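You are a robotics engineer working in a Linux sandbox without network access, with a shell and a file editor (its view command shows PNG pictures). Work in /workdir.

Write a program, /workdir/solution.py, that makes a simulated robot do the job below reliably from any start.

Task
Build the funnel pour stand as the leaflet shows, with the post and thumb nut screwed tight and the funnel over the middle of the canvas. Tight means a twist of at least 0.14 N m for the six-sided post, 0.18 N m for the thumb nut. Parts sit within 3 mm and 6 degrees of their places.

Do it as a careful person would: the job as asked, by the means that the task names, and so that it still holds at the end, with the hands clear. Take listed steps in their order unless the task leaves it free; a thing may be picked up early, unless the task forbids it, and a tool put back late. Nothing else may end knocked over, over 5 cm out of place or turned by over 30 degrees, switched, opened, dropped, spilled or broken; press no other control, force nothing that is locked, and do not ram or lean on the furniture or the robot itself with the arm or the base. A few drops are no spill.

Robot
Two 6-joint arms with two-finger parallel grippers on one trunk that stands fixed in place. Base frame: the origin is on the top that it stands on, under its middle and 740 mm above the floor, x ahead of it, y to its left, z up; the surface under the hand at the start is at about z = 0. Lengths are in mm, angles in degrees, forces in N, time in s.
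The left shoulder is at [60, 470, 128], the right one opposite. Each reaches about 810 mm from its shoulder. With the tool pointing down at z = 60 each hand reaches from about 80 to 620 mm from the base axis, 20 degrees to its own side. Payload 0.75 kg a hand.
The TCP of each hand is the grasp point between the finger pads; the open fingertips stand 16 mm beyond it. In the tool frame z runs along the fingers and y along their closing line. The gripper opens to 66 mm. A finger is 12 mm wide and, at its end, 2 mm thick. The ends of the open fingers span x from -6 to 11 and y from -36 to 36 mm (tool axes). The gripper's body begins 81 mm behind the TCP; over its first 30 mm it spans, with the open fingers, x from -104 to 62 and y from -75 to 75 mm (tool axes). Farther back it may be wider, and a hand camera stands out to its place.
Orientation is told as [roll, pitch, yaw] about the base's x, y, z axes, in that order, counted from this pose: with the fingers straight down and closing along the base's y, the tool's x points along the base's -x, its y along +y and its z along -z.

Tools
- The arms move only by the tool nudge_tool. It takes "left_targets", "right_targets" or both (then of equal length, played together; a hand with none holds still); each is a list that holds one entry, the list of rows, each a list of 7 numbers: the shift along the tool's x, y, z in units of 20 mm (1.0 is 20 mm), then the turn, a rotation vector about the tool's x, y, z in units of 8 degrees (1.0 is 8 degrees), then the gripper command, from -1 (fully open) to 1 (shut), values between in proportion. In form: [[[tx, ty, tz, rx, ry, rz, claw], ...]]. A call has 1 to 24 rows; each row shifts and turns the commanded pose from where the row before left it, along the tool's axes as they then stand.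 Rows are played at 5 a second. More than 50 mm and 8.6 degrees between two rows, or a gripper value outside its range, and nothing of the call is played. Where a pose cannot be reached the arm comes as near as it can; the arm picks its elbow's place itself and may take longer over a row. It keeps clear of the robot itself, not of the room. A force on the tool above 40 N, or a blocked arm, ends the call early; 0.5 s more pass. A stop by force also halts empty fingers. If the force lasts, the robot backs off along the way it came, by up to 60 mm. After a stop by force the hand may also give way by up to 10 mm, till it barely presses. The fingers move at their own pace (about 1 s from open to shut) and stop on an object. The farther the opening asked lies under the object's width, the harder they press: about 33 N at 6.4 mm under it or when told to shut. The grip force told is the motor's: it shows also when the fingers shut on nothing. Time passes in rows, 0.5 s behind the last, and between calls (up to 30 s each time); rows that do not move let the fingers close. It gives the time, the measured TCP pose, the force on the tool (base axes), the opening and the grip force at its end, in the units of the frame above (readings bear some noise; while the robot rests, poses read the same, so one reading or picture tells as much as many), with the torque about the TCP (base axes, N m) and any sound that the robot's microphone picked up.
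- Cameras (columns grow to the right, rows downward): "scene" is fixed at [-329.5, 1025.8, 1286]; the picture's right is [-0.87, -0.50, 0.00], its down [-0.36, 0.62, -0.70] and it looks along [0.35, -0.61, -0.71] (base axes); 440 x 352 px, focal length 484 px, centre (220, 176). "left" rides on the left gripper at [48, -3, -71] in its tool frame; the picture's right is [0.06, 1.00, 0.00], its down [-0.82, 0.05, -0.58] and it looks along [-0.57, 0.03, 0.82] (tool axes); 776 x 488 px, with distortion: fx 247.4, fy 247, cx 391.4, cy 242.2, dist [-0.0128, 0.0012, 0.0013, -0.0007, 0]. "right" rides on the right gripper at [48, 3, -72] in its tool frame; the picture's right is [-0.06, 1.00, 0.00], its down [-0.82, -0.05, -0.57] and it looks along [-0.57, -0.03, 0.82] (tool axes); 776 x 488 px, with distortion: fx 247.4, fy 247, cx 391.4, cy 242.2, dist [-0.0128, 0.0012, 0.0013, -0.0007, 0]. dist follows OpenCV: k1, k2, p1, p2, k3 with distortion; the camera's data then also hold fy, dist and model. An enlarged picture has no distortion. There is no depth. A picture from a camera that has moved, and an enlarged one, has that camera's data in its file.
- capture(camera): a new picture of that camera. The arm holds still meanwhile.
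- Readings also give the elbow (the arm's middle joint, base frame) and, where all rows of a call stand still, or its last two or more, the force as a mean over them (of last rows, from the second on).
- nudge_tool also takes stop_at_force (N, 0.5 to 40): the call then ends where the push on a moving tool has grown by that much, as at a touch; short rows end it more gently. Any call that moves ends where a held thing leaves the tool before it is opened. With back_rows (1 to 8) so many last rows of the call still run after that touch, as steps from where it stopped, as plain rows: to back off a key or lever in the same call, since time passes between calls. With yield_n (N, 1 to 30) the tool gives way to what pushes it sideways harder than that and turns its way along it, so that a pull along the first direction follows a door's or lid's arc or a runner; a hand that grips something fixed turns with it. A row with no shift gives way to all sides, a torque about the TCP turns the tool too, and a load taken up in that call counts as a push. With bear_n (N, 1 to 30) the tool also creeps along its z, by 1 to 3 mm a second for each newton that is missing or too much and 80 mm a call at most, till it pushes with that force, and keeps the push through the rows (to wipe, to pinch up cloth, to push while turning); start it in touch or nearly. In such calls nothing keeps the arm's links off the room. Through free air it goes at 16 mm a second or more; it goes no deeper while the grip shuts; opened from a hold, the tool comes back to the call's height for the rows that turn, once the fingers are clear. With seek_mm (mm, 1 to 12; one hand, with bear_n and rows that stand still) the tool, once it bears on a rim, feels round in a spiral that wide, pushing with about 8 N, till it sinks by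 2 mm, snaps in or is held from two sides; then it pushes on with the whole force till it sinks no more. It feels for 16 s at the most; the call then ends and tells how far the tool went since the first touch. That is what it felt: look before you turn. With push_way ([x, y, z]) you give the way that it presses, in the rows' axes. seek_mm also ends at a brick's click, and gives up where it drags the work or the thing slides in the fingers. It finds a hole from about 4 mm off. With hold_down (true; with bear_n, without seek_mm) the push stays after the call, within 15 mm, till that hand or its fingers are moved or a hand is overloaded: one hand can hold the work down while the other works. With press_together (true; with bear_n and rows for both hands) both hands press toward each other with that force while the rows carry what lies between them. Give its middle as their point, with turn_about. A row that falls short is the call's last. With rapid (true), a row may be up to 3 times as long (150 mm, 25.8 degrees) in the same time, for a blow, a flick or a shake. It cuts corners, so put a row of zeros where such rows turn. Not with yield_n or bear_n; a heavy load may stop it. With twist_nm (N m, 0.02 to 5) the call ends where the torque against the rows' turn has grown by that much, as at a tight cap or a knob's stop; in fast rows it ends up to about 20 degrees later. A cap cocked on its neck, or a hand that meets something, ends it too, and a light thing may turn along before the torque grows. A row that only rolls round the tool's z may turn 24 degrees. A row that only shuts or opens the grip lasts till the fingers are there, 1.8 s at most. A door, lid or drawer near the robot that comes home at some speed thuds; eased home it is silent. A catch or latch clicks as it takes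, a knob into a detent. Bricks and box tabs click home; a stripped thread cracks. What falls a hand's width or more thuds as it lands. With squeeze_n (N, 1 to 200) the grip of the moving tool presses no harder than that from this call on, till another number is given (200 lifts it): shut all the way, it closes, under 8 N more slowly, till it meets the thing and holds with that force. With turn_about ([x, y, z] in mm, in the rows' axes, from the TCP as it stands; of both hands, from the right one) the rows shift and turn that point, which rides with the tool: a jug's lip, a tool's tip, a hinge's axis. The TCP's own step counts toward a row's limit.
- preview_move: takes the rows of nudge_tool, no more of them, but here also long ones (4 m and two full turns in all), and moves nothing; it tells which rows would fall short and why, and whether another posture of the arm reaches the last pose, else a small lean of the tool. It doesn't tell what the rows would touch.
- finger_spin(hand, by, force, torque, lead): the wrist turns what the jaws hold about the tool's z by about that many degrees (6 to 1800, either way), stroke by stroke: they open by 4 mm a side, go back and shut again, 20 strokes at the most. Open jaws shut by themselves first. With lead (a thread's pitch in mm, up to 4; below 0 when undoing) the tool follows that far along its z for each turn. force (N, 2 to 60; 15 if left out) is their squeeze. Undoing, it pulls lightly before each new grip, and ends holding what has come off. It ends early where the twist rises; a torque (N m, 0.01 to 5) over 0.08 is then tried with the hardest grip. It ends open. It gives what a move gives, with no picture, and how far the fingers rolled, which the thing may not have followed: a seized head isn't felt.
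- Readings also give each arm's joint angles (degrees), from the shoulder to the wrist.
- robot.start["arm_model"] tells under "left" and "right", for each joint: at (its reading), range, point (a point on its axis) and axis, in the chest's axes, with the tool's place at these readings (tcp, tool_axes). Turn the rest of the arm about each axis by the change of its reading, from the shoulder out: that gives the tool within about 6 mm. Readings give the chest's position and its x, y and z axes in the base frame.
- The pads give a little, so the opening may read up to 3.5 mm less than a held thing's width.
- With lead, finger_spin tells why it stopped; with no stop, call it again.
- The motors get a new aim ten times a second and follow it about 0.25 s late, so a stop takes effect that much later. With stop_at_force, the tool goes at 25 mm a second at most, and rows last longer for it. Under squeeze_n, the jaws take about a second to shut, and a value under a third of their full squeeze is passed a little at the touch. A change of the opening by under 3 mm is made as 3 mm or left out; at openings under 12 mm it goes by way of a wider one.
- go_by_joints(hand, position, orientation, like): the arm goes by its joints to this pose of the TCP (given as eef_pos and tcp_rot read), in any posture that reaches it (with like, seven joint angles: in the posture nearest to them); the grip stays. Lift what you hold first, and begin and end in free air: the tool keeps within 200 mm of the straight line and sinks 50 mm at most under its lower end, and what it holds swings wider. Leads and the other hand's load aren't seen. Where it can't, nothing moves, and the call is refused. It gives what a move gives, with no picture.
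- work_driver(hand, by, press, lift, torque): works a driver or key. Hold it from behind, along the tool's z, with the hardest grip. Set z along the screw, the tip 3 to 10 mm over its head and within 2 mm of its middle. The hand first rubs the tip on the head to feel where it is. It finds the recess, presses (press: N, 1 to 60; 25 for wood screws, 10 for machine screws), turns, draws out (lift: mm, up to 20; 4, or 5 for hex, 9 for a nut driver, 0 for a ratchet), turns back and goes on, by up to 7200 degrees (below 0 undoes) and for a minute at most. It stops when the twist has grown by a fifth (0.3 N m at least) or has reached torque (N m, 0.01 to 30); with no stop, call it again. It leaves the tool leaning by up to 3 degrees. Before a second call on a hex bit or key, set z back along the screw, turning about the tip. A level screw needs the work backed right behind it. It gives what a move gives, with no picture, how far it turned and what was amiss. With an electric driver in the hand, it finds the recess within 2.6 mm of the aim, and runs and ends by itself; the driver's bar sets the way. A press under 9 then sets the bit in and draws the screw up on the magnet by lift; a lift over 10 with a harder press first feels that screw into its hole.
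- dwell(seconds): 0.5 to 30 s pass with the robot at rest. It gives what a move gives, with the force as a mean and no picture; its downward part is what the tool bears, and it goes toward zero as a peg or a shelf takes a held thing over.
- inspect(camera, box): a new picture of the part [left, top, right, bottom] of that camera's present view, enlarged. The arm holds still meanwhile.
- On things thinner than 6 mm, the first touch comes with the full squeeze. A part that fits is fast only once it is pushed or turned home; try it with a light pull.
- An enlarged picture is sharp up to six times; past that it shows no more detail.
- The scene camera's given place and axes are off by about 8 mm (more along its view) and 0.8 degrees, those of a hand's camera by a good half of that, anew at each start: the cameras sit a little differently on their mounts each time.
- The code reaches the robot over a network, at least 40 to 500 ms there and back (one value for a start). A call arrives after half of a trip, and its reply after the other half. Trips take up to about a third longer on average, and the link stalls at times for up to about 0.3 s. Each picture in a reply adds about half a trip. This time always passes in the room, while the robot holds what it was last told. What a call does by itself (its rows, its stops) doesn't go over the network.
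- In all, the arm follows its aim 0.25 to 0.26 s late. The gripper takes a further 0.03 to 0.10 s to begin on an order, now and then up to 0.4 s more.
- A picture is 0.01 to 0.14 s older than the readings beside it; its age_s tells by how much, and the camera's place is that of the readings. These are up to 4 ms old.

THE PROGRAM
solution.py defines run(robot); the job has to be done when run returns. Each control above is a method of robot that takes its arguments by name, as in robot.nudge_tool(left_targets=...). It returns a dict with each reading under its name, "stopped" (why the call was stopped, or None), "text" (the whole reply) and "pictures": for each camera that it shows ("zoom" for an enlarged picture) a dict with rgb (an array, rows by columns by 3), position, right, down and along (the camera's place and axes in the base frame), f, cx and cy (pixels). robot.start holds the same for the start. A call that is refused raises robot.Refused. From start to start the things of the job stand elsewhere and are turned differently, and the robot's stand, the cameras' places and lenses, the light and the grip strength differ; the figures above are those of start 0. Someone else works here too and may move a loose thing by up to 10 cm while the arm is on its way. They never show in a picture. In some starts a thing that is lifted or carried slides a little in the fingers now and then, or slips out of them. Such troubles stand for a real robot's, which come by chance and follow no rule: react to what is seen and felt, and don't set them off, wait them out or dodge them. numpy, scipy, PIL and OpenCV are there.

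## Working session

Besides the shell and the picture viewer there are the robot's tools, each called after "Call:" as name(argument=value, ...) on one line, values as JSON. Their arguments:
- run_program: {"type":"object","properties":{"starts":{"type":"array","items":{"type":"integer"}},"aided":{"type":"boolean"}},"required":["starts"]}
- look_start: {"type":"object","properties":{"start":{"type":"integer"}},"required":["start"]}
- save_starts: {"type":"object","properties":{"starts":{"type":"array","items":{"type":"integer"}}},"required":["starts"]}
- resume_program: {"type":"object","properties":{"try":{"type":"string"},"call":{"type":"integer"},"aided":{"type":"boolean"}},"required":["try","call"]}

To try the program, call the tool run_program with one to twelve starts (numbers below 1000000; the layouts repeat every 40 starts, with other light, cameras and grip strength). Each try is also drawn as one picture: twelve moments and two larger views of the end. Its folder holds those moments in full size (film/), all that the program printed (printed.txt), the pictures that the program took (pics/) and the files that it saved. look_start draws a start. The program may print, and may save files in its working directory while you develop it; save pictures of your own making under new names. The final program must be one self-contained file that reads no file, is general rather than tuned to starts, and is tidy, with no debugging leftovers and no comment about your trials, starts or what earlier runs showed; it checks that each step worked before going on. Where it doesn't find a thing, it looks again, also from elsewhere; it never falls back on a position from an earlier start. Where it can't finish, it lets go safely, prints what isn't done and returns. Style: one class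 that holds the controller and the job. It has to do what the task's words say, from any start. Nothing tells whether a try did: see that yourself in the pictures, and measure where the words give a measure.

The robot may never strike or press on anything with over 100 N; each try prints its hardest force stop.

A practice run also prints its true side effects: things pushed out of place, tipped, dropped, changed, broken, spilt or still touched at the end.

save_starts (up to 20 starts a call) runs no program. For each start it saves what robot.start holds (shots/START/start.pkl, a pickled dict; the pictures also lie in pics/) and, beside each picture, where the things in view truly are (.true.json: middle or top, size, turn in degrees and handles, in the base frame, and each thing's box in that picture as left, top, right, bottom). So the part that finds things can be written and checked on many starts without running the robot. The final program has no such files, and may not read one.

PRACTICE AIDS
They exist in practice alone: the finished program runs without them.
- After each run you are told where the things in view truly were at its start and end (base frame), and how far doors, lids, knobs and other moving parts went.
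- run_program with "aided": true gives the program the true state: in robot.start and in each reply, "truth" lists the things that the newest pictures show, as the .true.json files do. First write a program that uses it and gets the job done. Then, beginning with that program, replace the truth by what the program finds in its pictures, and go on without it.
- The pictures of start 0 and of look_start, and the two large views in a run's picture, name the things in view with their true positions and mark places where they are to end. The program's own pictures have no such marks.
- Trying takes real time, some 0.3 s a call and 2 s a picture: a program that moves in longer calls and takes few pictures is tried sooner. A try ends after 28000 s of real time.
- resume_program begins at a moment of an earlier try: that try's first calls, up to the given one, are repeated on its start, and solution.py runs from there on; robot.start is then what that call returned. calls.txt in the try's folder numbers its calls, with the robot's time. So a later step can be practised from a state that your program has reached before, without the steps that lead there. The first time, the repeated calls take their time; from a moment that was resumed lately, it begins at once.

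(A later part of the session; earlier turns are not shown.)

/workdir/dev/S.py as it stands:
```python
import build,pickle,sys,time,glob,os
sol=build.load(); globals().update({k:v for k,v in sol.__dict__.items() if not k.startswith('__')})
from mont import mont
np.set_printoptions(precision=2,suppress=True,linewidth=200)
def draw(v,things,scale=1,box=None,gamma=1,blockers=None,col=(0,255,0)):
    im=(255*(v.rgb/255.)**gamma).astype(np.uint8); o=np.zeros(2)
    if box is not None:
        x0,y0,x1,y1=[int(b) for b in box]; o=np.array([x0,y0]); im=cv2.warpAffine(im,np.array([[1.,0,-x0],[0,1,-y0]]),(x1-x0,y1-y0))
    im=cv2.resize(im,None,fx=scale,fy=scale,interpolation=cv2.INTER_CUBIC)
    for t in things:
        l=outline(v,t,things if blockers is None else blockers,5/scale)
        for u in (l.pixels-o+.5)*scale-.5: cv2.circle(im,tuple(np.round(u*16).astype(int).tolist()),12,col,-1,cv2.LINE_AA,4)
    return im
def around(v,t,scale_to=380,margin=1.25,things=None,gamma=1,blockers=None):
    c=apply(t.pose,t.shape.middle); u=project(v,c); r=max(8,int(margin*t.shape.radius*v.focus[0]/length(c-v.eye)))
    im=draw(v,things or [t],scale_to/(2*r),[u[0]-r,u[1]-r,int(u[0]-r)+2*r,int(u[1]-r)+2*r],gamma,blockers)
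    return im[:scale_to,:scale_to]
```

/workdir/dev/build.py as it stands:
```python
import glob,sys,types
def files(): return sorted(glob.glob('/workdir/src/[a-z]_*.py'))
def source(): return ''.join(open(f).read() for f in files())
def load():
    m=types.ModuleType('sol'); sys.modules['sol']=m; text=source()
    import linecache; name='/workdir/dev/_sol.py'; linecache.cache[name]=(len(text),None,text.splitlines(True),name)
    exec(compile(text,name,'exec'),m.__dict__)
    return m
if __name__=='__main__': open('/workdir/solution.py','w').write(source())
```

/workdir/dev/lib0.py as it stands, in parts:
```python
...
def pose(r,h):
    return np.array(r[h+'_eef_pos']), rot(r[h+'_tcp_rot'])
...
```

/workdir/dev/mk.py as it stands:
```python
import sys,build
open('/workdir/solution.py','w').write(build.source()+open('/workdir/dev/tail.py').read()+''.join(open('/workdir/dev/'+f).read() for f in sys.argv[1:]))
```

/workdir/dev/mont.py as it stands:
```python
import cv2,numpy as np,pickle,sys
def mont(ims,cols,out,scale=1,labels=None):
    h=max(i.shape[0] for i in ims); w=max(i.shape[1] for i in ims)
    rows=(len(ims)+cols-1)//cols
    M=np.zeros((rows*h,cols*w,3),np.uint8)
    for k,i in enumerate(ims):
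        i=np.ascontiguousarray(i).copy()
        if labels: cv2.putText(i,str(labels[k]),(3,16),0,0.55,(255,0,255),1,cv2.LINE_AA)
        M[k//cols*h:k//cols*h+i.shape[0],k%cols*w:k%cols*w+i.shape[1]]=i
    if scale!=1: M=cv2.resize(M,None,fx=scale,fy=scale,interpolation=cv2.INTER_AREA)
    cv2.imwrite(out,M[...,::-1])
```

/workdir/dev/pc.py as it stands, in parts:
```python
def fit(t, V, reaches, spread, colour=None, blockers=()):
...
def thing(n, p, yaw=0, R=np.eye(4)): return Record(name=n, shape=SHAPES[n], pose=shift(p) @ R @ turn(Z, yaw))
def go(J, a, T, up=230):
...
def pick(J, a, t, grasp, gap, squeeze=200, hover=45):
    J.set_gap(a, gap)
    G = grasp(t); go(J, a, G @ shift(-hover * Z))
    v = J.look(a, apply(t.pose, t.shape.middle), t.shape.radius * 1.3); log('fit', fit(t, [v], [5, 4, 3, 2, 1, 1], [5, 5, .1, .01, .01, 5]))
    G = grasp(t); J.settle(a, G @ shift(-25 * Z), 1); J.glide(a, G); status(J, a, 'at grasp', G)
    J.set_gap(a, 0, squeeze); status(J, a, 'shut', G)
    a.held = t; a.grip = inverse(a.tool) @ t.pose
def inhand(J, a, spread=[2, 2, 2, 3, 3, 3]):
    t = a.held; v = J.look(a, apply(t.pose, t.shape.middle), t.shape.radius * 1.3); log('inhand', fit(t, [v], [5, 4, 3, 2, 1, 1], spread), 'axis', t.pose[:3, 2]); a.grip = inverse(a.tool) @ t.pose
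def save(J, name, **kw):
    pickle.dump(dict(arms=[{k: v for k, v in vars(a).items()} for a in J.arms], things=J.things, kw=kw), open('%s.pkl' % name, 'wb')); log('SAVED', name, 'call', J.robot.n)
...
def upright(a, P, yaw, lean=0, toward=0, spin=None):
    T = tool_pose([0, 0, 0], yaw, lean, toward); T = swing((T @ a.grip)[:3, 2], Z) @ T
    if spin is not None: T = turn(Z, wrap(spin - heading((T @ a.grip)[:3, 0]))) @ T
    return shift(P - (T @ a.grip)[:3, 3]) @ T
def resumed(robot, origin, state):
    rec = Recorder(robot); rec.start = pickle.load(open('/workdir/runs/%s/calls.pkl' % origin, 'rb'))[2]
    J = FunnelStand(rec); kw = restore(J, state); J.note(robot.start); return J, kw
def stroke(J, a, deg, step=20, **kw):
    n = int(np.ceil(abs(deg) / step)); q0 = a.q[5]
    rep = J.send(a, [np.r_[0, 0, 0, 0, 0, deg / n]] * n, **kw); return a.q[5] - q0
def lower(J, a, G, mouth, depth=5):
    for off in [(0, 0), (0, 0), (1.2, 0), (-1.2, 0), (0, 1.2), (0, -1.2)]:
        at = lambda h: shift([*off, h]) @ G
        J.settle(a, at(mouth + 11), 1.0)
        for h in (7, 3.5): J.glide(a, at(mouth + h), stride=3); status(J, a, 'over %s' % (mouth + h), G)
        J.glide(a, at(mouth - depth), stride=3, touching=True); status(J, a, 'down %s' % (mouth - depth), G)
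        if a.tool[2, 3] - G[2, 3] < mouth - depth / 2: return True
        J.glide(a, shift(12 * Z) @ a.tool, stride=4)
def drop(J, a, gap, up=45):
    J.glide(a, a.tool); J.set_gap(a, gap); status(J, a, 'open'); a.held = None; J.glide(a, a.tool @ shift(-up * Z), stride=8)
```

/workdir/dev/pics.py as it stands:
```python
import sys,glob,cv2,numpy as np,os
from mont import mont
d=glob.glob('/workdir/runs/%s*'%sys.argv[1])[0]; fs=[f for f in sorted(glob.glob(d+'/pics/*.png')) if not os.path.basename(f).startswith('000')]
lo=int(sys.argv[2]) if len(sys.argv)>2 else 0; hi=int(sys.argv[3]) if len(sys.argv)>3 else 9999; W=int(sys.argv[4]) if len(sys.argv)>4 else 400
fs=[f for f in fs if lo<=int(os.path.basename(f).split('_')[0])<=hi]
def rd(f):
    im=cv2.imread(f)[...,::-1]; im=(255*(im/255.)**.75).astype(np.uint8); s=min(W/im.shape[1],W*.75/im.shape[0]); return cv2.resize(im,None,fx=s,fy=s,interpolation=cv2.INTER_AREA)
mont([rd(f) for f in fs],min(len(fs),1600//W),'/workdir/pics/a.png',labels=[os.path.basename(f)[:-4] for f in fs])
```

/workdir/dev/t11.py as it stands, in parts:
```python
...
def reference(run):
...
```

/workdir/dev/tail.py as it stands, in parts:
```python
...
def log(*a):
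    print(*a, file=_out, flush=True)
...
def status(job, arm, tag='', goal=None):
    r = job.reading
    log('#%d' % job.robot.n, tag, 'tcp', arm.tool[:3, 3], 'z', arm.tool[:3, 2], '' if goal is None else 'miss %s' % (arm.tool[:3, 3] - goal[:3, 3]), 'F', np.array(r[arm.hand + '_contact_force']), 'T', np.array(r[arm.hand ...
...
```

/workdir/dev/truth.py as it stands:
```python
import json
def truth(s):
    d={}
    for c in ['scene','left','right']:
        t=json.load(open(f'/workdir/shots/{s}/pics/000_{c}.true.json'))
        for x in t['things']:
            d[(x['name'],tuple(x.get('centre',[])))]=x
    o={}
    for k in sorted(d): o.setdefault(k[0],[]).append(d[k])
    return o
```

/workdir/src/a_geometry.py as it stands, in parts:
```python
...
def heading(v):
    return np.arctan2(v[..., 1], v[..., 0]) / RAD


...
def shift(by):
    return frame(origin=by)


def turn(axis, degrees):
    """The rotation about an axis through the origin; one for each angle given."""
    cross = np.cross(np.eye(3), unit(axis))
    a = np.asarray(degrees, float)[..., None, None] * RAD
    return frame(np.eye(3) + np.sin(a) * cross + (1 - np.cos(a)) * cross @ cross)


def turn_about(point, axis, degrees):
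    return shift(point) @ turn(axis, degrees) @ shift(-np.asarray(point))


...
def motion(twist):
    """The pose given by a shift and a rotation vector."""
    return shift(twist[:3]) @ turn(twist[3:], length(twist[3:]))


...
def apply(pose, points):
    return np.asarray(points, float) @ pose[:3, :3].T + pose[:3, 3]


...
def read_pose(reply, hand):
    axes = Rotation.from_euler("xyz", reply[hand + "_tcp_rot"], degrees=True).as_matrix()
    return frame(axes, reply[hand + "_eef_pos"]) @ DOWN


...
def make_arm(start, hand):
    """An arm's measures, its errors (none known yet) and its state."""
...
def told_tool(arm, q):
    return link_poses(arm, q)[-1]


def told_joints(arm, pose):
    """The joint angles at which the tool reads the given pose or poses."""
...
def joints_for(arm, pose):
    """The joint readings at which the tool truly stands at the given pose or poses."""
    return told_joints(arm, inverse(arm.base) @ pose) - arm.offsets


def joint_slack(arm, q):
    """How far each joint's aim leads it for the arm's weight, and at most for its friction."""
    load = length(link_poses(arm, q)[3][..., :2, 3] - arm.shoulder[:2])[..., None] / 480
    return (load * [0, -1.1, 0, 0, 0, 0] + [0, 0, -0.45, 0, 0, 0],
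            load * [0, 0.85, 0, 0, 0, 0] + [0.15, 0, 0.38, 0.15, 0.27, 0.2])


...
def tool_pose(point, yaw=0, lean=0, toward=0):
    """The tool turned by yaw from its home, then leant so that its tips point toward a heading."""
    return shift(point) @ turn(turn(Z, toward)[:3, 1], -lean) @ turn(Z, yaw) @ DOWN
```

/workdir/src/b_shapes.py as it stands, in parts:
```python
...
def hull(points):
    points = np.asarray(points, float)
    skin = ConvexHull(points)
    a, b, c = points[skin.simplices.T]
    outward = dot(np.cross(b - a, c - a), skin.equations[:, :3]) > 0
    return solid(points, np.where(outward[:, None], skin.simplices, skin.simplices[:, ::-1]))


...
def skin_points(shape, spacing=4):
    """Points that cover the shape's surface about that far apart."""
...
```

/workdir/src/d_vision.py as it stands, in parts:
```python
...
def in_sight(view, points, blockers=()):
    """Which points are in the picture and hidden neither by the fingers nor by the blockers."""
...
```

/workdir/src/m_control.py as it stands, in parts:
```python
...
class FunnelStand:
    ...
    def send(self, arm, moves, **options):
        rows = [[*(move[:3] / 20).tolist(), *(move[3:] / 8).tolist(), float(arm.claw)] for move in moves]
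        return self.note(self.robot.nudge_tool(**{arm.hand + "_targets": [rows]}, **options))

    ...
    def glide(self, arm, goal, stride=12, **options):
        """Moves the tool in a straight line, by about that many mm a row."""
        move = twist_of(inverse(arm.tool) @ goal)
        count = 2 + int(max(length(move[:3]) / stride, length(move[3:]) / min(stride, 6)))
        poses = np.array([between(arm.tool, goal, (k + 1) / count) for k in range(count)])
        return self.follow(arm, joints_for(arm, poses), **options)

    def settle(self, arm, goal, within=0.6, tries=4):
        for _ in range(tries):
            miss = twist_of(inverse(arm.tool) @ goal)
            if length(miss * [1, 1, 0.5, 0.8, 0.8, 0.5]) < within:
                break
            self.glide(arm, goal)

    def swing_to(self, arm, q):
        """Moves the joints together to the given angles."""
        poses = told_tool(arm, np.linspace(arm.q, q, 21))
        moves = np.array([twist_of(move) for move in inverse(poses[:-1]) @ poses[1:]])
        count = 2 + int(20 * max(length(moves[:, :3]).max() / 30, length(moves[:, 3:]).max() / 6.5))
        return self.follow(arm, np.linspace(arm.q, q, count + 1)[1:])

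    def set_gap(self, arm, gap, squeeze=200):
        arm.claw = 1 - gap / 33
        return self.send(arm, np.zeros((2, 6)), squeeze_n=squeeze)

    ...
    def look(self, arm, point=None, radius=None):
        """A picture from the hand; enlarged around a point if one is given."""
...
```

Call:
resume_program(try="020_start39", call=205)

```text
start 39: the program ran to its end; ended at 523 s after 94 calls; force stops 0; side effects: none; picture: runs/022_start39/film.png
truly, at the start (base frame, mm): drip pan middle [305.0, 10.0, 11.0], turned -90.0 degrees; canvas riser middle [352.0, 229.0, 21.0], turned -71.0 degrees; canvas riser middle [393.0, 322.0, 21.0], turned 126.0 degrees; canvas riser middle [358.0, 174.0, 21.0], turned 178.0 degrees; small canvas middle [275.0, 275.0, 49.0], turned -90.0 degrees; spacer sleeve middle [416.0, -262.0, 31.0], turned 179.0 degrees; ring arm middle [285.0, -300.0, 16.0], turned -90.0 degrees; pouring funnel middle [439.0, -111.0, 20.0], turned 169.0 degrees; funnel divider middle [288.0, -225.0, 28.0], turned -119.0 degrees; six-sided post middle [405.0, -335.0, 82.0], turned 90.0 degrees; thumb nut middle [183.0, -232.0, 11.0], turned -86.0 degrees; funnel board middle [315.0, -255.0, 31.0], turned -90.0 degrees; funnel stand leaflet middle [585.0, 10.0, 133.0], turned -90.0 degrees; riser board middle [315.0, 275.0, 21.0], turned -90.0 degrees; red painting t-shirt middle [256.0, -529.0, 35.0], its own corners (two of the hem, then the upper outer ends) [[196.0, -553.0, 1.0], [247.0, -506.0, 1.0], [362.0, -540.0, 1.0], [280.0, -568.0, 1.0]], the middle of its top edge [272.0, -550.0, 77.0], 17% lying open
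truly, at the end (base frame, mm): drip pan middle [232.0, -12.0, 11.0], turned -91.0 degrees; canvas riser middle [352.0, 229.0, 21.0], turned -71.0 degrees; canvas riser middle [393.0, 322.0, 21.0], turned 126.0 degrees; canvas riser middle [358.0, 174.0, 21.0], turned 178.0 degrees; canvas riser middle [211.0, 177.0, 21.0], turned 51.0 degrees; small canvas middle [275.0, 275.0, 49.0], turned -90.0 degrees; spacer sleeve middle [312.0, -13.0, 101.0], turned -144.0 degrees; ring arm middle [253.0, -5.0, 136.0], turned -98.0 degrees; pouring funnel middle [439.0, -111.0, 20.0], turned 169.0 degrees; funnel divider middle [288.0, -225.0, 28.0], turned -119.0 degrees; six-sided post middle [312.0, -13.0, 84.0], turned -81.0 degrees; thumb nut middle [312.0, -13.0, 154.0], turned 66.0 degrees; riser board middle [315.0, 275.0, 21.0], turned -90.0 degrees; funnel board middle [315.0, -255.0, 31.0], turned -90.0 degrees; yellow towel middle [285.0, 536.0, 22.0], its own corners [[229.0, 580.0, 1.0], [191.0, 496.0, 28.0], [217.0, 469.0, 1.0], [425.0, 474.0, 3.0]], 28% lying open; funnel stand leaflet middle [585.0, 10.0, 133.0], turned -90.0 degrees
```

```bash
cd /workdir; cat runs/022*/out.txt | sed 's/tcp .* miss/miss/'; cd dev; python3 pics.py 022
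```

```text
[-0.71 -0.17  0.88  0.06  4.38 -0.33] [-0.42  0.    0.91]
fit [-0.13  0.05  0.02  0.   -0.    0.56]
#13 at grasp miss [ 0.55  0.34 -0.76] F [-0.7  1.8  5.5] T [-0.27 -0.02 -0.18] gap 43.8 0.0
#14 shut miss [ 0.67 -0.08 -1.65] F [-1.   0.9  4.4] T [-0.24 -0.16  0.  ] gap 28.8 33.0
inhand [ 0.25  0.26 -0.13 -0.07 -4.5  -0.16] axis [-0.49 -0.    0.87]
#28 over 20 miss [ 0.8   1.19 18.92] F [1.2 2.6 3.4] T [-0.37  0.09  0.02] gap 28.8 33.0
#29 over 16.5 miss [ 0.04 -0.62 18.74] F [12.1 20.1  5.2] T [-0.29  0.29  0.04] gap 28.8 33.2
#30 down 8 miss [ 0.37 -0.02  9.04] F [ 9.3 16.7  5. ] T [-0.3   0.25 -0.02] gap 28.8 33.4
#31 pushed miss [ 0.48 -0.52  7.85] F [ 9.9 16.4  7.2] T [-0.53  0.26 -0.01] gap 28.8 32.5
SAVED b call 31
#32 turned 270 miss [-0.13  0.39  7.66] F [ 3.2  5.  -2.5] T [-0.44  0.42  0.06] gap 27.2 32.7
#39  shut miss [2.56 0.04 3.55] F [3.1 6.4 7.9] T [-0.43  0.1  -0.02] gap 26.8 32.8
#40 turned 270 miss [0.15 1.32 2.67] F [ 5.2  9.6 11.4] T [-0.45  0.41  0.01] gap 26.8 33.1
#47  shut miss [3.84 0.65 0.49] F [3.4 5.4 9.2] T [-0.28  0.27  0.04] gap 27.0 32.8
#48 turned 270 miss [ 1.02  2.85 -2.95] F [2.4 5.4 5.6] T [-0.57  0.53  0.06] gap 25.2 32.6
#53  shut miss [0.08 0.04 1.96] F [10.8 20.2  3.6] T [-0.37  0.25  0.02] gap 26.8 32.7
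#54 turned 270 miss [ 1.28 -0.67  2.05] F [4.9 7.8 0.4] T [-0.33  0.22  0.03] gap 27.0 32.9
#57  shut miss [-0.42  0.03  2.12] F [-0.7 -0.6 -1.6] T [ 0.2  -0.23  0.01] gap 26.8 33.4
#58 turned 270 miss [ 2.31 -3.28  2.99] F [ 9.2 13.3  6.2] T [-0.58  0.46  0.07] gap 27.2 33.0
#62  shut miss [ 2.19 -1.75  2.84] F [-3.1 -7.9  1.5] T [-0.11  0.12  0.  ] gap 26.8 32.6
#63 turned 269 miss [ 2.   -1.97  1.61] F [2.8 3.5 6.3] T [-0.55  0.34  0.02] gap 27.2 32.9
#66  shut miss [ 2.19 -1.85  2.75] F [-0.9 -2.8  2.8] T [-0.24  0.07 -0.06] gap 26.8 32.6
#67 turned 269 miss [ 1.8  -2.07  1.9 ] F [-2.4 -8.4  0.8] T [-0.17  0.2   0.08] gap 27.2 33.3
#73  shut miss [ 1.1  -2.08  2.96] F [0.4 0.8 0.2] T [-0.14  0.1   0.02] gap 26.8 33.1
#74 turned 269 miss [ 1.81 -2.76  4.21] F [ 2.8  1.5 -0.9] T [0.01 0.2  0.06] gap 27.2 32.8
#78  shut miss [ 1.3  -1.98  0.56] F [-0.2 -1.3  1.3] T [-0.22  0.2  -0.04] gap 26.8 33.0
  #79 nudge_tool STOP stopped in row 4 (right hand): the torque grew by the amount asked; the commanded pose is now the measured one
#79 turned 51 miss [ 1.59 -1.69  0.25] F [-1.3 -1.7 -0.7] T [ 0.2  -0.04 -0.26] gap 27.2 32.9
turned -80.8 [-0.35, 0.16, 0.17] gap 27.0
turned -78.5 [-0.01, 0.12, 0.29] gap 27.0
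turned -76.8 [-0.23, 0.21, 0.57] gap 27.2
turned -74.4 [-0.33, 0.31, 0.67] gap 27.2
turned -71.5 [0.0, 0.12, 0.65] gap 27.6
turned -67.8 [-0.01, 0.14, 0.56] gap 28.0
turned -64.9 [-0.4, 0.14, 0.53] gap 28.2
turned -61.9 [-0.24, 0.07, 0.5] gap 28.4
turned -58.4 [-0.23, 0.06, 0.5] gap 28.8
turned -55.0 [0.02, -0.04, 0.38] gap 28.8
ring [ 1.51  1.55  1.38 -0.9  -0.41 -2.66] [312.13 -13.05 128.54] 177.40020376579756
SAVED c call 94
```

```bash
cd /workdir/dev; cat >> S.py <<'E'
def calls(run):
    f=open(glob.glob('/workdir/runs/%s*'%run)[0]+'/calls.pkl','rb'); C=[]
    try:
        while 1: C.append(pickle.load(f))
    except (EOFError,pickle.UnpicklingError): pass
    return C
E
cat > t18.py <<'E'
from S import *
C=calls('022'); a=make_arm(C[0][2],'right'); T=None
for n,(name,kw,r) in enumerate(C[1:],1):
    if name!='nudge_tool': continue
    M=read_pose(r,'right'); q=told_joints(a,M)
    if T is None: T=told_tool(a,q+joint_slack(a,q)[0]); continue
    T0=T
    for row in kw['right_targets'][0]: T=T@motion(np.r_[np.array(row[:3])*20,np.array(row[3:6])*8])
    if 24<n<56: print(n,len(kw['right_targets'][0]),'daim',told_joints(a,T)-told_joints(a,T0),'dq',q-q0,'lag',told_joints(a,T)-q,'dx',M[:3,3]-M0[:3,3])
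    q0=q;M0=M
print(q)
E
python3 t18.py
```

```text
Traceback (most recent call last):
  File "/workdir/dev/t18.py", line 2, in <module>
    C=calls('022'); a=make_arm(C[0][2],'right'); T=None
                      ~~~~~~~~^^^^^^^^^^^^^^^^^
  File "/workdir/dev/_sol.py", line 129, in make_arm
    mount = inverse(read_pose(start, hand)) @ camera_pose(start["pictures"][hand])
                                                          ~~~~~~~~~~~~~~~~~^^^^^^
KeyError: 'right'
```

```bash
cd /workdir/dev; sed -i "s/a=make_arm(C\[0\]\[2\],'right')/a=make_arm(calls('017')[0][2],'right')/" t18.py; python3 t18.py
```

```text
26 2 daim [-0.07 -0.28  1.83  0.62 -1.59  0.09] dq [-0.01 -0.48  1.84  0.54 -1.68  0.36] lag [ 0.04 -3.13  0.97 -0.03 -0.99  0.28] dx [-1.4  1.2 -5.2]
27 2 daim [-0.06  1.63  0.08 -0.59  0.07 -0.66] dq [-0.05 -0.11  0.46 -0.47 -0.39 -0.7 ] lag [ 0.03 -1.39  0.59 -0.15 -0.53  0.32] dx [ 1.8 -1.  -1.4]
28 3 daim [-0.01  0.1   0.67  0.48 -0.92  0.88] dq [-0.09  0.37  0.34  0.35 -0.52  0.36] lag [ 0.11 -1.66  0.92 -0.02 -0.93  0.84] dx [ 0.2  1.3 -5.1]
29 2 daim [ 0.27 -2.24  1.22 -0.49 -0.71  0.2 ] dq [-0.01 -0.59  1.05 -0.02 -0.46  0.39] lag [ 0.39 -3.32  1.09 -0.5  -1.18  0.65] dx [-0.8 -1.8 -0.2]
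30 5 daim [ 0.09 -0.03  2.12 -0.14 -2.01 -0.39] dq [ 0.2  -0.12  2.1  -0.5  -2.    0.07] lag [ 0.28 -3.23  1.11 -0.14 -1.19  0.2 ] dx [ 0.3  0.6 -9.8]
31 2 daim [ 0.   -0.1   0.77 -0.06 -0.76  0.35] dq [-0.03 -0.41  0.94 -0.02 -0.81 -0.03] lag [ 0.31 -2.91  0.94 -0.18 -1.14  0.58] dx [ 0.1 -0.5 -1.2]
32 14 daim [  0.   0.   0.   0.   0. 270.] dq [  0.11  -0.14   0.29  -0.    -0.43 269.68] lag [ 0.2  -2.77  0.65 -0.17 -0.71  0.9 ] dx [-0.6  0.9 -0.2]
33 2 daim [0. 0. 0. 0. 0. 0.] dq [-0.01  0.02 -0.03  0.12  0.01  0.49] lag [ 0.22 -2.79  0.68 -0.29 -0.71  0.41] dx [-0.2  0.2  0. ]
34 14 daim [   0.      0.      0.      0.      0.   -269.68] dq [  -0.02   -0.11    0.11    0.02   -0.07 -269.2 ] lag [ 0.24 -2.68  0.57 -0.31 -0.64 -0.07] dx [ 0.  -0.2  0.4]
35 2 daim [-0.31  1.49  0.49  0.4   0.14 -1.24] dq [-0.04  0.43  0.61  0.08  0.01 -1.51] lag [-0.03 -1.62  0.45  0.01 -0.51  0.2 ] dx [-0.7 -1.5 -7.2]
36 2 daim [-0.1   0.12 -1.2   0.16  0.05  0.88] dq [-0.24  0.09 -0.93  0.41  0.03  0.66] lag [ 0.11 -1.59  0.18 -0.24 -0.49  0.41] dx [2.  2.2 4.2]
37 2 daim [ 0.42  0.08  1.18 -0.55 -0.04 -0.57] dq [ 0.36  0.01  0.73 -0.65  0.02 -0.15] lag [ 0.17 -1.52  0.63 -0.14 -0.55 -0.01] dx [-2.  -1.6 -4. ]
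38 2 daim [-0.53  0.02 -0.99  0.71 -0.16 -0.04] dq [-0.38  0.01 -0.51  0.54 -0.1  -0.27] lag [ 0.02 -1.5   0.15  0.04 -0.61  0.22] dx [2.3 1.  2.7]
39 2 daim [0. 0. 0. 0. 0. 0.] dq [-0.15  0.07 -0.11 -0.    0.03  0.05] lag [ 0.16 -1.58  0.26  0.04 -0.64  0.17] dx [ 1.3 -0.4 -0.1]
40 14 daim [  0.   0.   0.   0.   0. 270.] dq [  0.18   0.24  -0.26   0.32   0.29 269.65] lag [-0.01 -1.81  0.52 -0.28 -0.92  0.52] dx [-2.4  1.3 -0.8]
41 2 daim [0. 0. 0. 0. 0. 0.] dq [ 0.02 -0.12  0.06 -0.1  -0.15  0.42] lag [-0.03 -1.69  0.46 -0.18 -0.78  0.1 ] dx [0.3 0.1 0.8]
42 14 daim [   0.      0.      0.      0.      0.   -269.65] dq [  -0.1     0.09    0.07    0.03   -0.23 -269.36] lag [ 0.07 -1.78  0.39 -0.21 -0.55 -0.19] dx [ 1.   0.2 -1.1]
43 2 daim [ 0.35 -1.14  0.86 -0.53  0.39 -0.72] dq [ 0.16  0.01  0.88 -0.45  0.28 -0.94] lag [ 0.27 -2.92  0.37 -0.3  -0.44  0.04] dx [-1.7 -3.4 -4.8]
44 2 daim [ 0.05 -0.27 -1.11  0.25 -0.71  0.81] dq [ 0.1  -0.16 -0.78  0.01 -0.48  0.67] lag [ 0.22 -3.02  0.04 -0.06 -0.67  0.18] dx [1.1 4.  5.7]
45 2 daim [-0.19 -0.07  1.12  0.08  0.88 -0.65] dq [-0.02 -0.31  0.87  0.17  0.48 -0.59] lag [ 0.04 -2.79  0.28 -0.15 -0.28  0.12] dx [-2.6 -3.9 -2. ]
46 2 daim [-0.07  2.05 -1.29 -0.4  -0.68  0.73] dq [-0.13  0.71 -1.08 -0.2  -0.18  0.55] lag [ 0.1  -1.44  0.07 -0.35 -0.77  0.29] dx [ 3.8  3.1 -0.6]
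47 2 daim [0. 0. 0. 0. 0. 0.] dq [-0.17  0.33 -0.51 -0.12  0.47 -0.07] lag [ 0.27 -1.77  0.57 -0.23 -1.25  0.37] dx [ 1.8 -0.8 -0.3]
48 14 daim [  0.   0.   0.   0.   0. 270.] dq [  0.35   0.3    0.12   0.1   -0.22 269.59] lag [-0.08 -2.07  0.45 -0.33 -1.02  0.77] dx [-2.8  2.2 -3.4]
49 2 daim [0. 0. 0. 0. 0. 0.] dq [-0.05 -0.03 -0.03 -0.1  -0.14  0.35] lag [-0.03 -2.04  0.48 -0.24 -0.89  0.43] dx [1.  0.1 0.5]
50 14 daim [   0.      0.      0.      0.      0.   -269.59] dq [  -0.05   -0.01    0.03   -0.06   -0.29 -269.1 ] lag [ 0.02 -2.03  0.46 -0.18 -0.59 -0.07] dx [1.  0.5 0. ]
51 2 daim [ 0.05 -1.96  1.34  0.41  0.48 -1.19] dq [ 0.   -0.68  0.69  0.16  0.61 -1.08] lag [ 0.07 -3.31  1.1   0.07 -0.72 -0.18] dx [-2.8 -3.9  2.4]
52 2 daim [ 0.03 -0.38  0.28  0.09 -0.95  0.42] dq [-0.03 -0.45  0.37  0.17 -0.58 -0.04] lag [ 0.14 -3.24  1.01 -0.01 -1.09  0.28] dx [0.  0.6 2.1]
53 2 daim [0. 0. 0. 0. 0. 0.] dq [ 0.02 -0.19  0.34 -0.01 -0.29  0.02] lag [ 0.12 -3.06  0.67  0.   -0.8   0.27] dx [-0.2 -0.1 -0.1]
54 14 daim [  0.   0.   0.   0.   0. 270.] dq [ -0.19  -0.08   0.12   0.08  -0.12 269.68] lag [ 0.3  -2.98  0.55 -0.08 -0.68  0.59] dx [ 1.2 -0.7  0.1]
55 2 daim [0. 0. 0. 0. 0. 0.] dq [ 0.13 -0.04  0.05  0.11 -0.16  0.44] lag [ 0.17 -2.94  0.51 -0.19 -0.52  0.15] dx [-1.2  1.1  0.1]
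[ 64.23  31.12  47.97   3.63 101.49  61.67]
```

```bash
cd /workdir; sed -i 's/load \* \[0, 0.85, 0, 0, 0, 0\] + \[0.15, 0, 0.38, 0.15, 0.27, 0.2\]/load * [0, 0.75, 0, 0, 0, 0] + [0.12, 0, 0.26, 0.1, 0.18, 0.15]/' src/a_geometry.py; cd dev; cat > p9.py <<'E'
def run(robot):
    J, kw = resumed(robot, '017_start39', '022_start39/b'); L, R = J.arms; R.play *= 0; R.held = None
    P = kw['P']; ring = kw['ring']; G = kw['G']
    J.swing_to(L, joints_for(L, tool_pose([200, 200, 190], -90, 20, -90)))
    def see(tag):
        v = J.look(L, apply(ring.pose, ring.shape.middle), 95); fit(ring, [v], [6, 4, 3, 2, 1, 1], [.5, .5, .5, .5, 1, 5]); log(tag, 'ring', ring.pose[:3, 3], '%.2f' % heading(-ring.pose[:3, 0]), ring.pose[2, 0].round(3))
    see('start'); h = 8
    for k in range(8):
        if k < 7: d = stroke(J, R, 270, twist_nm=0.1); status(J, R, 'turned %.0f' % d, G); see(k)
        else: break
        if d < 250: break
        J.set_gap(R, 38); stroke(J, R, -d); h -= 0.9; J.settle(R, shift((h + 1) * Z) @ G, 2); J.set_gap(R, 0); status(J, R, ' shut', G)
    save(J, 'b', P=P, ring=ring, G=G)
    for k in range(40):
        rep = J.send(R, [np.r_[0, 0, 0, 0, 0, 8]] + [np.zeros(6)] * 3); T = rep['right_wrist_torque'][2]
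        if T > 0.1 or k % 5 == 0: see('turned %.1f torque %.2f gap %.1f' % (R.q[5], T, R.gap))
        if T > 0.45: break
    J.glide(R, R.tool); J.set_gap(R, 40); see('open'); J.glide(R, shift(30 * Z) @ R.tool); see('end'); save(J, 'c', P=P, ring=ring)
E
python3 mk.py pc.py p9.py
```

```text
(no output)
```

Call:
resume_program(try="022_start39", call=236)

```text
start 39: the program ran to its end; ended at 601 s after 125 calls; force stops 0; side effects: none; picture: runs/023_start39/film.png
truly, at the start (base frame, mm): drip pan middle [305.0, 10.0, 11.0], turned -90.0 degrees; canvas riser middle [352.0, 229.0, 21.0], turned -71.0 degrees; canvas riser middle [393.0, 322.0, 21.0], turned 126.0 degrees; canvas riser middle [358.0, 174.0, 21.0], turned 178.0 degrees; small canvas middle [275.0, 275.0, 49.0], turned -90.0 degrees; spacer sleeve middle [416.0, -262.0, 31.0], turned 179.0 degrees; ring arm middle [285.0, -300.0, 16.0], turned -90.0 degrees; pouring funnel middle [439.0, -111.0, 20.0], turned 169.0 degrees; funnel divider middle [288.0, -225.0, 28.0], turned -119.0 degrees; six-sided post middle [405.0, -335.0, 82.0], turned 90.0 degrees; thumb nut middle [183.0, -232.0, 11.0], turned -86.0 degrees; funnel board middle [315.0, -255.0, 31.0], turned -90.0 degrees; funnel stand leaflet middle [585.0, 10.0, 133.0], turned -90.0 degrees; riser board middle [315.0, 275.0, 21.0], turned -90.0 degrees; red painting t-shirt middle [256.0, -529.0, 35.0], its own corners (two of the hem, then the upper outer ends) [[196.0, -553.0, 1.0], [247.0, -506.0, 1.0], [362.0, -540.0, 1.0], [280.0, -568.0, 1.0]], the middle of its top edge [272.0, -550.0, 77.0], 17% lying open
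truly, at the end (base frame, mm): drip pan middle [230.0, -11.0, 11.0], turned -90.0 degrees; canvas riser middle [352.0, 229.0, 21.0], turned -71.0 degrees; canvas riser middle [393.0, 322.0, 21.0], turned 126.0 degrees; canvas riser middle [358.0, 174.0, 21.0], turned 178.0 degrees; canvas riser middle [211.0, 177.0, 21.0], turned 51.0 degrees; small canvas middle [275.0, 275.0, 49.0], turned -90.0 degrees; spacer sleeve middle [311.0, -12.0, 101.0], turned -145.0 degrees; ring arm middle [250.0, -7.0, 136.0], turned -95.0 degrees; pouring funnel middle [439.0, -111.0, 20.0], turned 169.0 degrees; funnel divider middle [288.0, -225.0, 28.0], turned -119.0 degrees; six-sided post middle [310.0, -12.0, 84.0], turned -80.0 degrees; thumb nut middle [310.0, -12.0, 154.0], turned 88.0 degrees; riser board middle [315.0, 275.0, 21.0], turned -90.0 degrees; funnel stand leaflet middle [585.0, 10.0, 133.0], turned -90.0 degrees; funnel board middle [315.0, -255.0, 31.0], turned -90.0 degrees; yellow towel middle [285.0, 536.0, 22.0], its own corners [[229.0, 580.0, 1.0], [191.0, 496.0, 28.0], [217.0, 469.0, 1.0], [425.0, 474.0, 3.0]], 28% lying open
```

```bash
cd /workdir; cat runs/023*/out.txt | sed 's/tcp .* miss/miss/'; cd dev; python3 pics.py 023 0 9999 260
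```

```text
start ring [311.29 -11.58 127.82] 0.35 -0.054
#4 turned 270 miss [-0.01 -0.22  7.25] F [ 1.8  5.3 -1.4] T [0.11 0.33 0.06] gap 27.2 32.7
0 ring [310.98 -11.72 127.61] 0.29 -0.055
#9  shut miss [-0.51 -0.51  8.97] F [5.  7.8 2.5] T [-0.27  0.   -0.03] gap 26.8 33.5
#10 turned 269 miss [-0.1  -1.42  8.96] F [ 0.  -0.9  0.1] T [-0.07  0.17  0.04] gap 27.2 32.9
1 ring [310.97 -11.68 127.39] 0.25 -0.055
#15  shut miss [-0.21 -0.3   9.78] F [3.7 6.6 2.3] T [-0.15  0.17  0.02] gap 26.8 33.2
#16 turned 270 miss [-0.11 -0.81  9.76] F [ 1.1  1.6 -0.9] T [-0.26  0.2   0.02] gap 27.2 32.7
2 ring [310.96 -11.67 127.37] 0.25 -0.055
#22  shut miss [ 0.07 -0.35  7.55] F [ -7.7 -14.3   0.9] T [ 0.31 -0.21 -0.05] gap 27.0 33.7
#23 turned 269 miss [ 0.06 -0.37  6.91] F [0.6 0.3 3.4] T [-0.5   0.53  0.03] gap 27.2 33.4
3 ring [311.16 -11.81 127.4 ] 0.13 -0.055
#28  shut miss [ 1.66 -0.05  5.48] F [-3.8 -7.8 -0.1] T [ 0.49 -0.12  0.  ] gap 26.8 33.0
#29 turned 270 miss [-0.24  0.64  5.03] F [-0.5 -1.8  0.7] T [-0.48  0.44  0.07] gap 27.2 33.0
4 ring [311.15 -11.88 127.41] 0.01 -0.055
#36  shut miss [ 0.58 -0.65  4.4 ] F [-2.2 -2.3  3. ] T [-0.13 -0.01 -0.03] gap 26.8 33.1
#37 turned 269 miss [ 0.27 -0.17  2.65] F [0.3 1.2 3.3] T [-0.46  0.44  0.06] gap 27.2 33.0
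5 ring [311.2  -11.89 127.42] -0.04 -0.055
#45  shut miss [-0.71 -0.46  3.27] F [4.3 6.9 0.5] T [-0.03  0.12 -0.01] gap 26.8 33.0
#46 turned 270 miss [ 0.39 -1.48  4.03] F [ 0.8 -0.3  0.1] T [0.05 0.13 0.08] gap 27.2 32.5
6 ring [311.14 -11.88 127.28] -0.15 -0.054
#52  shut miss [ 0.09 -0.65 -0.36] F [0.4 0.4 3.9] T [-0.07  0.   -0.01] gap 26.8 33.1
SAVED b call 52
turned -123.6 torque 0.04 gap 26.8 ring [311.21 -12.01 127.25] -0.23 -0.053
turned -84.0 torque 0.06 gap 26.8 ring [311.14 -12.53 127.06] -0.76 -0.047
turned -59.9 torque 0.12 gap 27.0 ring [311.12 -12.69 127.01] -1.14 -0.042
turned -43.8 torque 0.10 gap 27.0 ring [311.07 -12.69 126.96] -1.38 -0.04
turned -3.5 torque 0.03 gap 27.0 ring [311.05 -13.01 126.81] -2.01 -0.033
turned 35.9 torque 0.09 gap 26.8 ring [311.17 -13.   126.69] -2.46 -0.026
turned 76.1 torque 0.07 gap 26.8 ring [311.12 -13.09 126.59] -3.07 -0.02
turned 116.0 torque 0.07 gap 26.8 ring [311.09 -13.13 126.52] -3.56 -0.011
turned 156.2 torque 0.11 gap 26.8 ring [311.12 -13.23 126.42] -4.20 -0.006
turned 164.2 torque 0.16 gap 26.8 ring [311.07 -13.07 126.49] -4.46 -0.004
turned 171.1 torque 0.17 gap 26.8 ring [311.1  -12.98 126.6 ] -4.64 -0.003
turned 173.5 torque 0.30 gap 26.8 ring [311.1  -12.85 126.64] -4.71 -0.003
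turned 173.9 torque 0.22 gap 26.8 ring [311.09 -12.74 126.69] -4.74 -0.003
open ring [311.15 -12.58 126.76] -4.70 -0.002
end ring [311.16 -12.43 126.81] -4.68 -0.003
SAVED c call 125
```

```bash
cd /workdir
cd dev; cat > p10.py <<'E'
def run(robot):
    J, kw = resumed(robot, '017_start39', '023_start39/c'); L, R = J.arms; R.play *= 0; R.held = None
    P = kw['P']; ring = kw['ring']
    # turn the ring arm back while the nut is tight
    C = apply(ring.pose, [105, 0, 0]); J.set_gap(R, 66); T = tool_pose(C + 18 * Z, 0)
    J.swing_to(R, joints_for(R, shift(50 * Z) @ T)); J.settle(R, shift(15 * Z) @ T, 1); J.glide(R, T); J.set_gap(R, 0, 15); status(J, R, 'ring held', T)
    T = turn_about(P, Z, 4.7) @ T
    for k in range(4): J.glide(R, T, stride=2, touching=False); status(J, R, 'moved', T)
    J.glide(R, R.tool); J.set_gap(R, 66); J.glide(R, shift(50 * Z) @ R.tool)
    v = J.look(R); fit(ring, [v], [9, 8, 6, 4, 3, 2, 1, 1], [.5, .5, .5, .5, .5, 5]); log('ring', ring.pose[:3, 3], '%.2f' % heading(-ring.pose[:3, 0]))
    t = thing('funnel', [426.6, -141.8, 6.15], 0, turn(Z, 68) @ turn(Y, 66))
    go(J, R, tool_pose([420, -110, 120], 20)); v = J.look(R, apply(t.pose, t.shape.middle), 60); log(fit(t, [v], [6, 5, 4, 3, 2, 1, 1], [3, 3, 1, 5, 5, 5]), t.pose[:3, 2])
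    def grasp(t):
        h = heading(t.pose[:3, 2]); return tool_pose(apply(t.pose, [0, 0, 68]), h, 33, h + 180)
    pick(J, R, t, grasp, 66, 20); J.glide(R, shift(70 * Z) @ R.tool); assert R.gap > 40; inhand(J, R)
    C = apply(ring.pose, [105, 0, 8]); G = upright(R, C - 50 * Z, 40, 33, 40); log(G[:3, 2], joints_for(R, G))
    go(J, R, shift(65 * Z) @ G, 240); J.look(R, C, 60); inhand(J, R); G = upright(R, C - 50 * Z, 40, 33, 40)
    J.settle(R, shift(35 * Z) @ G, 1)
    for h in (20, 13, 5, -2): J.glide(R, shift(h * Z) @ G, stride=4, touching=h < 10); status(J, R, 'down %d' % h, G)
    drop(J, R, 66, 50); fun = t
    v = J.look(R, C, 60); log('funnel', fit(t, [v], [4, 3, 2, 1, 1], [2, 2, 2, 3, 3, .1]), t.pose[:3, 3], t.pose[:3, 2], C)
    t = thing('divider', [288.3, -224.7, 6], -119)
    pick(J, R, t, lambda t: tool_pose(t.pose[:3, 3] + 44 * Z, 10), 30, 200); J.glide(R, shift(60 * Z) @ R.tool); assert R.gap > 5; inhand(J, R)
    C = apply(fun.pose, [0, 0, 53]); G = upright(R, C, 40, spin=-90); go(J, R, shift(35 * Z) @ G, 240); J.look(R, C + 20 * Z, 50)
    lower(J, R, G, 21)
    for h in (8, 2, -3): J.glide(R, shift(h * Z) @ G, stride=4, touching=h < 10); status(J, R, 'down %d' % h, G)
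    drop(J, R, 34, 40); v = J.look(R, C + 20 * Z, 50); log('divider', fit(t, [v], [4, 3, 2, 1, 1], [2, 2, 2, 3, 3, 5]), t.pose[:3, 3], t.pose[:3, 2], C)
E
python3 mk.py pc.py p10.py; tail -1 ../runs/023*/calls.txt
```

```text
361 600.7 s inspect
```

Call:
resume_program(try="023_start39", call=360)

```text
start 39: the program crashed; ended at 636 s after 22 calls; force stops 0; side effects: none; picture: runs/024_start39/film.png
truly, at the start (base frame, mm): drip pan middle [305.0, 10.0, 11.0], turned -90.0 degrees; canvas riser middle [352.0, 229.0, 21.0], turned -71.0 degrees; canvas riser middle [393.0, 322.0, 21.0], turned 126.0 degrees; canvas riser middle [358.0, 174.0, 21.0], turned 178.0 degrees; small canvas middle [275.0, 275.0, 49.0], turned -90.0 degrees; spacer sleeve middle [416.0, -262.0, 31.0], turned 179.0 degrees; ring arm middle [285.0, -300.0, 16.0], turned -90.0 degrees; pouring funnel middle [439.0, -111.0, 20.0], turned 169.0 degrees; funnel divider middle [288.0, -225.0, 28.0], turned -119.0 degrees; six-sided post middle [405.0, -335.0, 82.0], turned 90.0 degrees; thumb nut middle [183.0, -232.0, 11.0], turned -86.0 degrees; funnel board middle [315.0, -255.0, 31.0], turned -90.0 degrees; funnel stand leaflet middle [585.0, 10.0, 133.0], turned -90.0 degrees; riser board middle [315.0, 275.0, 21.0], turned -90.0 degrees; red painting t-shirt middle [256.0, -529.0, 35.0], its own corners (two of the hem, then the upper outer ends) [[196.0, -553.0, 1.0], [247.0, -506.0, 1.0], [362.0, -540.0, 1.0], [280.0, -568.0, 1.0]], the middle of its top edge [272.0, -550.0, 77.0], 17% lying open
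truly, at the end (base frame, mm): drip pan middle [230.0, -11.0, 11.0], turned -90.0 degrees; canvas riser middle [352.0, 229.0, 21.0], turned -71.0 degrees; canvas riser middle [393.0, 322.0, 21.0], turned 126.0 degrees; canvas riser middle [358.0, 174.0, 21.0], turned 178.0 degrees; canvas riser middle [211.0, 177.0, 21.0], turned 51.0 degrees; small canvas middle [275.0, 275.0, 49.0], turned -90.0 degrees; spacer sleeve middle [311.0, -11.0, 101.0], turned -144.0 degrees; ring arm middle [250.0, -13.0, 136.0], turned -89.0 degrees; pouring funnel middle [439.0, -111.0, 20.0], turned 169.0 degrees; funnel divider middle [288.0, -225.0, 28.0], turned -119.0 degrees; six-sided post middle [310.0, -12.0, 84.0], turned -80.0 degrees; thumb nut middle [310.0, -12.0, 154.0], turned 92.0 degrees; riser board middle [315.0, 275.0, 21.0], turned -90.0 degrees; funnel stand leaflet middle [585.0, 10.0, 133.0], turned -90.0 degrees; funnel board middle [315.0, -255.0, 31.0], turned -90.0 degrees; yellow towel middle [285.0, 536.0, 22.0], its own corners [[229.0, 580.0, 1.0], [191.0, 496.0, 28.0], [217.0, 469.0, 1.0], [425.0, 474.0, 3.0]], 28% lying open
Traceback (most recent call last):
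  File "solution.py", line 665, in run
    pick(J, R, t, grasp, 66, 20); J.glide(R, shift(70 * Z) @ R.tool); assert R.gap > 40; inhand(J, R)
    ~~~~^^^^^^^^^^^^^^^^^^^^^^^^
  File "solution.py", line 617, in pick
    G = grasp(t); go(J, a, G @ shift(-hover * Z))
                  ~~^^^^^^^^^^^^^^^^^^^^^^^^^^^^^
  File "solution.py", line 611, in go
    q = joints_for(a, T); assert leeway(a, q) > 0, q
                                 ^^^^^^^^^^^^^^^^
AssertionError: [ 48.14  69.1   11.4  -10.51 130.23 -29.1 ]
```

```bash
cd /workdir; cat runs/024*/out.txt | sed 's/tcp .* miss/miss/; s/ T \[[^]]*\]//'; cd dev; python3 pics.py 024 0 9999 320
```

```text
#6 ring held miss [ 0.94  0.05 -3.51] F [ -4.  -11.7   0. ] gap 55.2 12.6
#7 moved miss [ 0.94  0.76 -2.44] F [ 5.4 15.9 -1.2] gap 55.2 12.7
#8 moved miss [ 1.05 -0.04 -2.34] F [ 7.  23.5 -1.5] gap 55.2 12.4
#9 moved miss [ 0.78 -0.88 -2.11] F [ 6.3 15.6 -4.5] gap 55.2 12.6
#10 moved miss [ 0.68 -0.98 -1.51] F [  6.9  17.6 -10.7] gap 55.2 12.6
ring [310.72 -14.94 127.01] -5.90
[-0.53 -0.13 -0.24  0.27  0.86  1.49] [0.33 0.85 0.41]
```

View /workdir/pics/a.png

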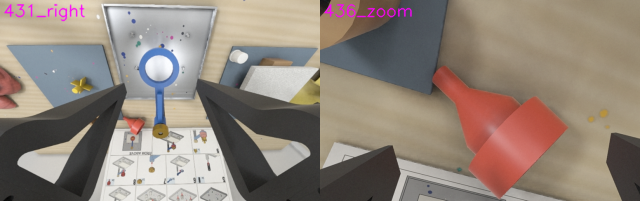

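```bash
cd /workdir
cd dev; python3 - <<'E'
from truth import *
import numpy as np
R=[]
for s in range(40):
    t=truth(s); l=t['funnel stand leaflet'][0]; f=t['funnel board'][0]['centre']; r=t['riser board'][0]['centre']
    c=t.get('small canvas',[None])[0]; rb=t['riser board'][0]
    R.append([l['centre'][0]-(f[0]+r[0])/2,l['centre'][1]-(f[1]+r[1])/2,l['yaw'],l['centre'][0],c['centre'][0]-r[0],c['centre'][1]-r[1],c['yaw']-rb['yaw']])
R=np.array(R); print(R.min(0),R.max(0),np.median(R,0))
print(truth(0)['yellow towel'][0])
E
cat > t19.py <<'E'
from t11 import *
arms,V,B=reference('007_start39')
lf=Record(shape=hull([(x,y,z) for x,z in((-96.5,0),(96.5,0),(0,265)) for y in(-210,210)]),pose=shift([585,10,0]))
ims=[]
vs=sorted(V,key=lambda v:-in_sight(v,apply(lf.pose,skin_points(lf.shape,40))).sum())[:4]
mont([draw(v,[lf],1,gamma=.7) for v in vs],2,'../pics/a.png')
E
python3 t19.py
```

```text
[256.  -63.5 -93.  571.  -40.   -4.    0. ] [283.5  44.  -86.  648.  -39.    6.    0. ] [ 2.70e+02  5.00e-01 -9.00e+01  5.95e+02 -4.00e+01  0.00e+00  0.00e+00]
left [  0.53   0.29   0.07  -1.8   -3.5    3.49 -11.68   2.02   1.27  -0.21  -0.2    0.01   1.21   0.42  -1.77  -0.39  -0.23  -0.08] 2.174955465086907
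right [ 1.04  0.2  -0.19 -3.29 -0.3   3.19 -1.59  2.26  0.34 -0.19 -0.03  0.03  1.31 -1.67  3.52 -0.3   0.25  0.24] 1.52340306091131Traceback (most recent call last):
  File "<stdin>", line 9, in <module>
KeyError: 'yellow towel'
```

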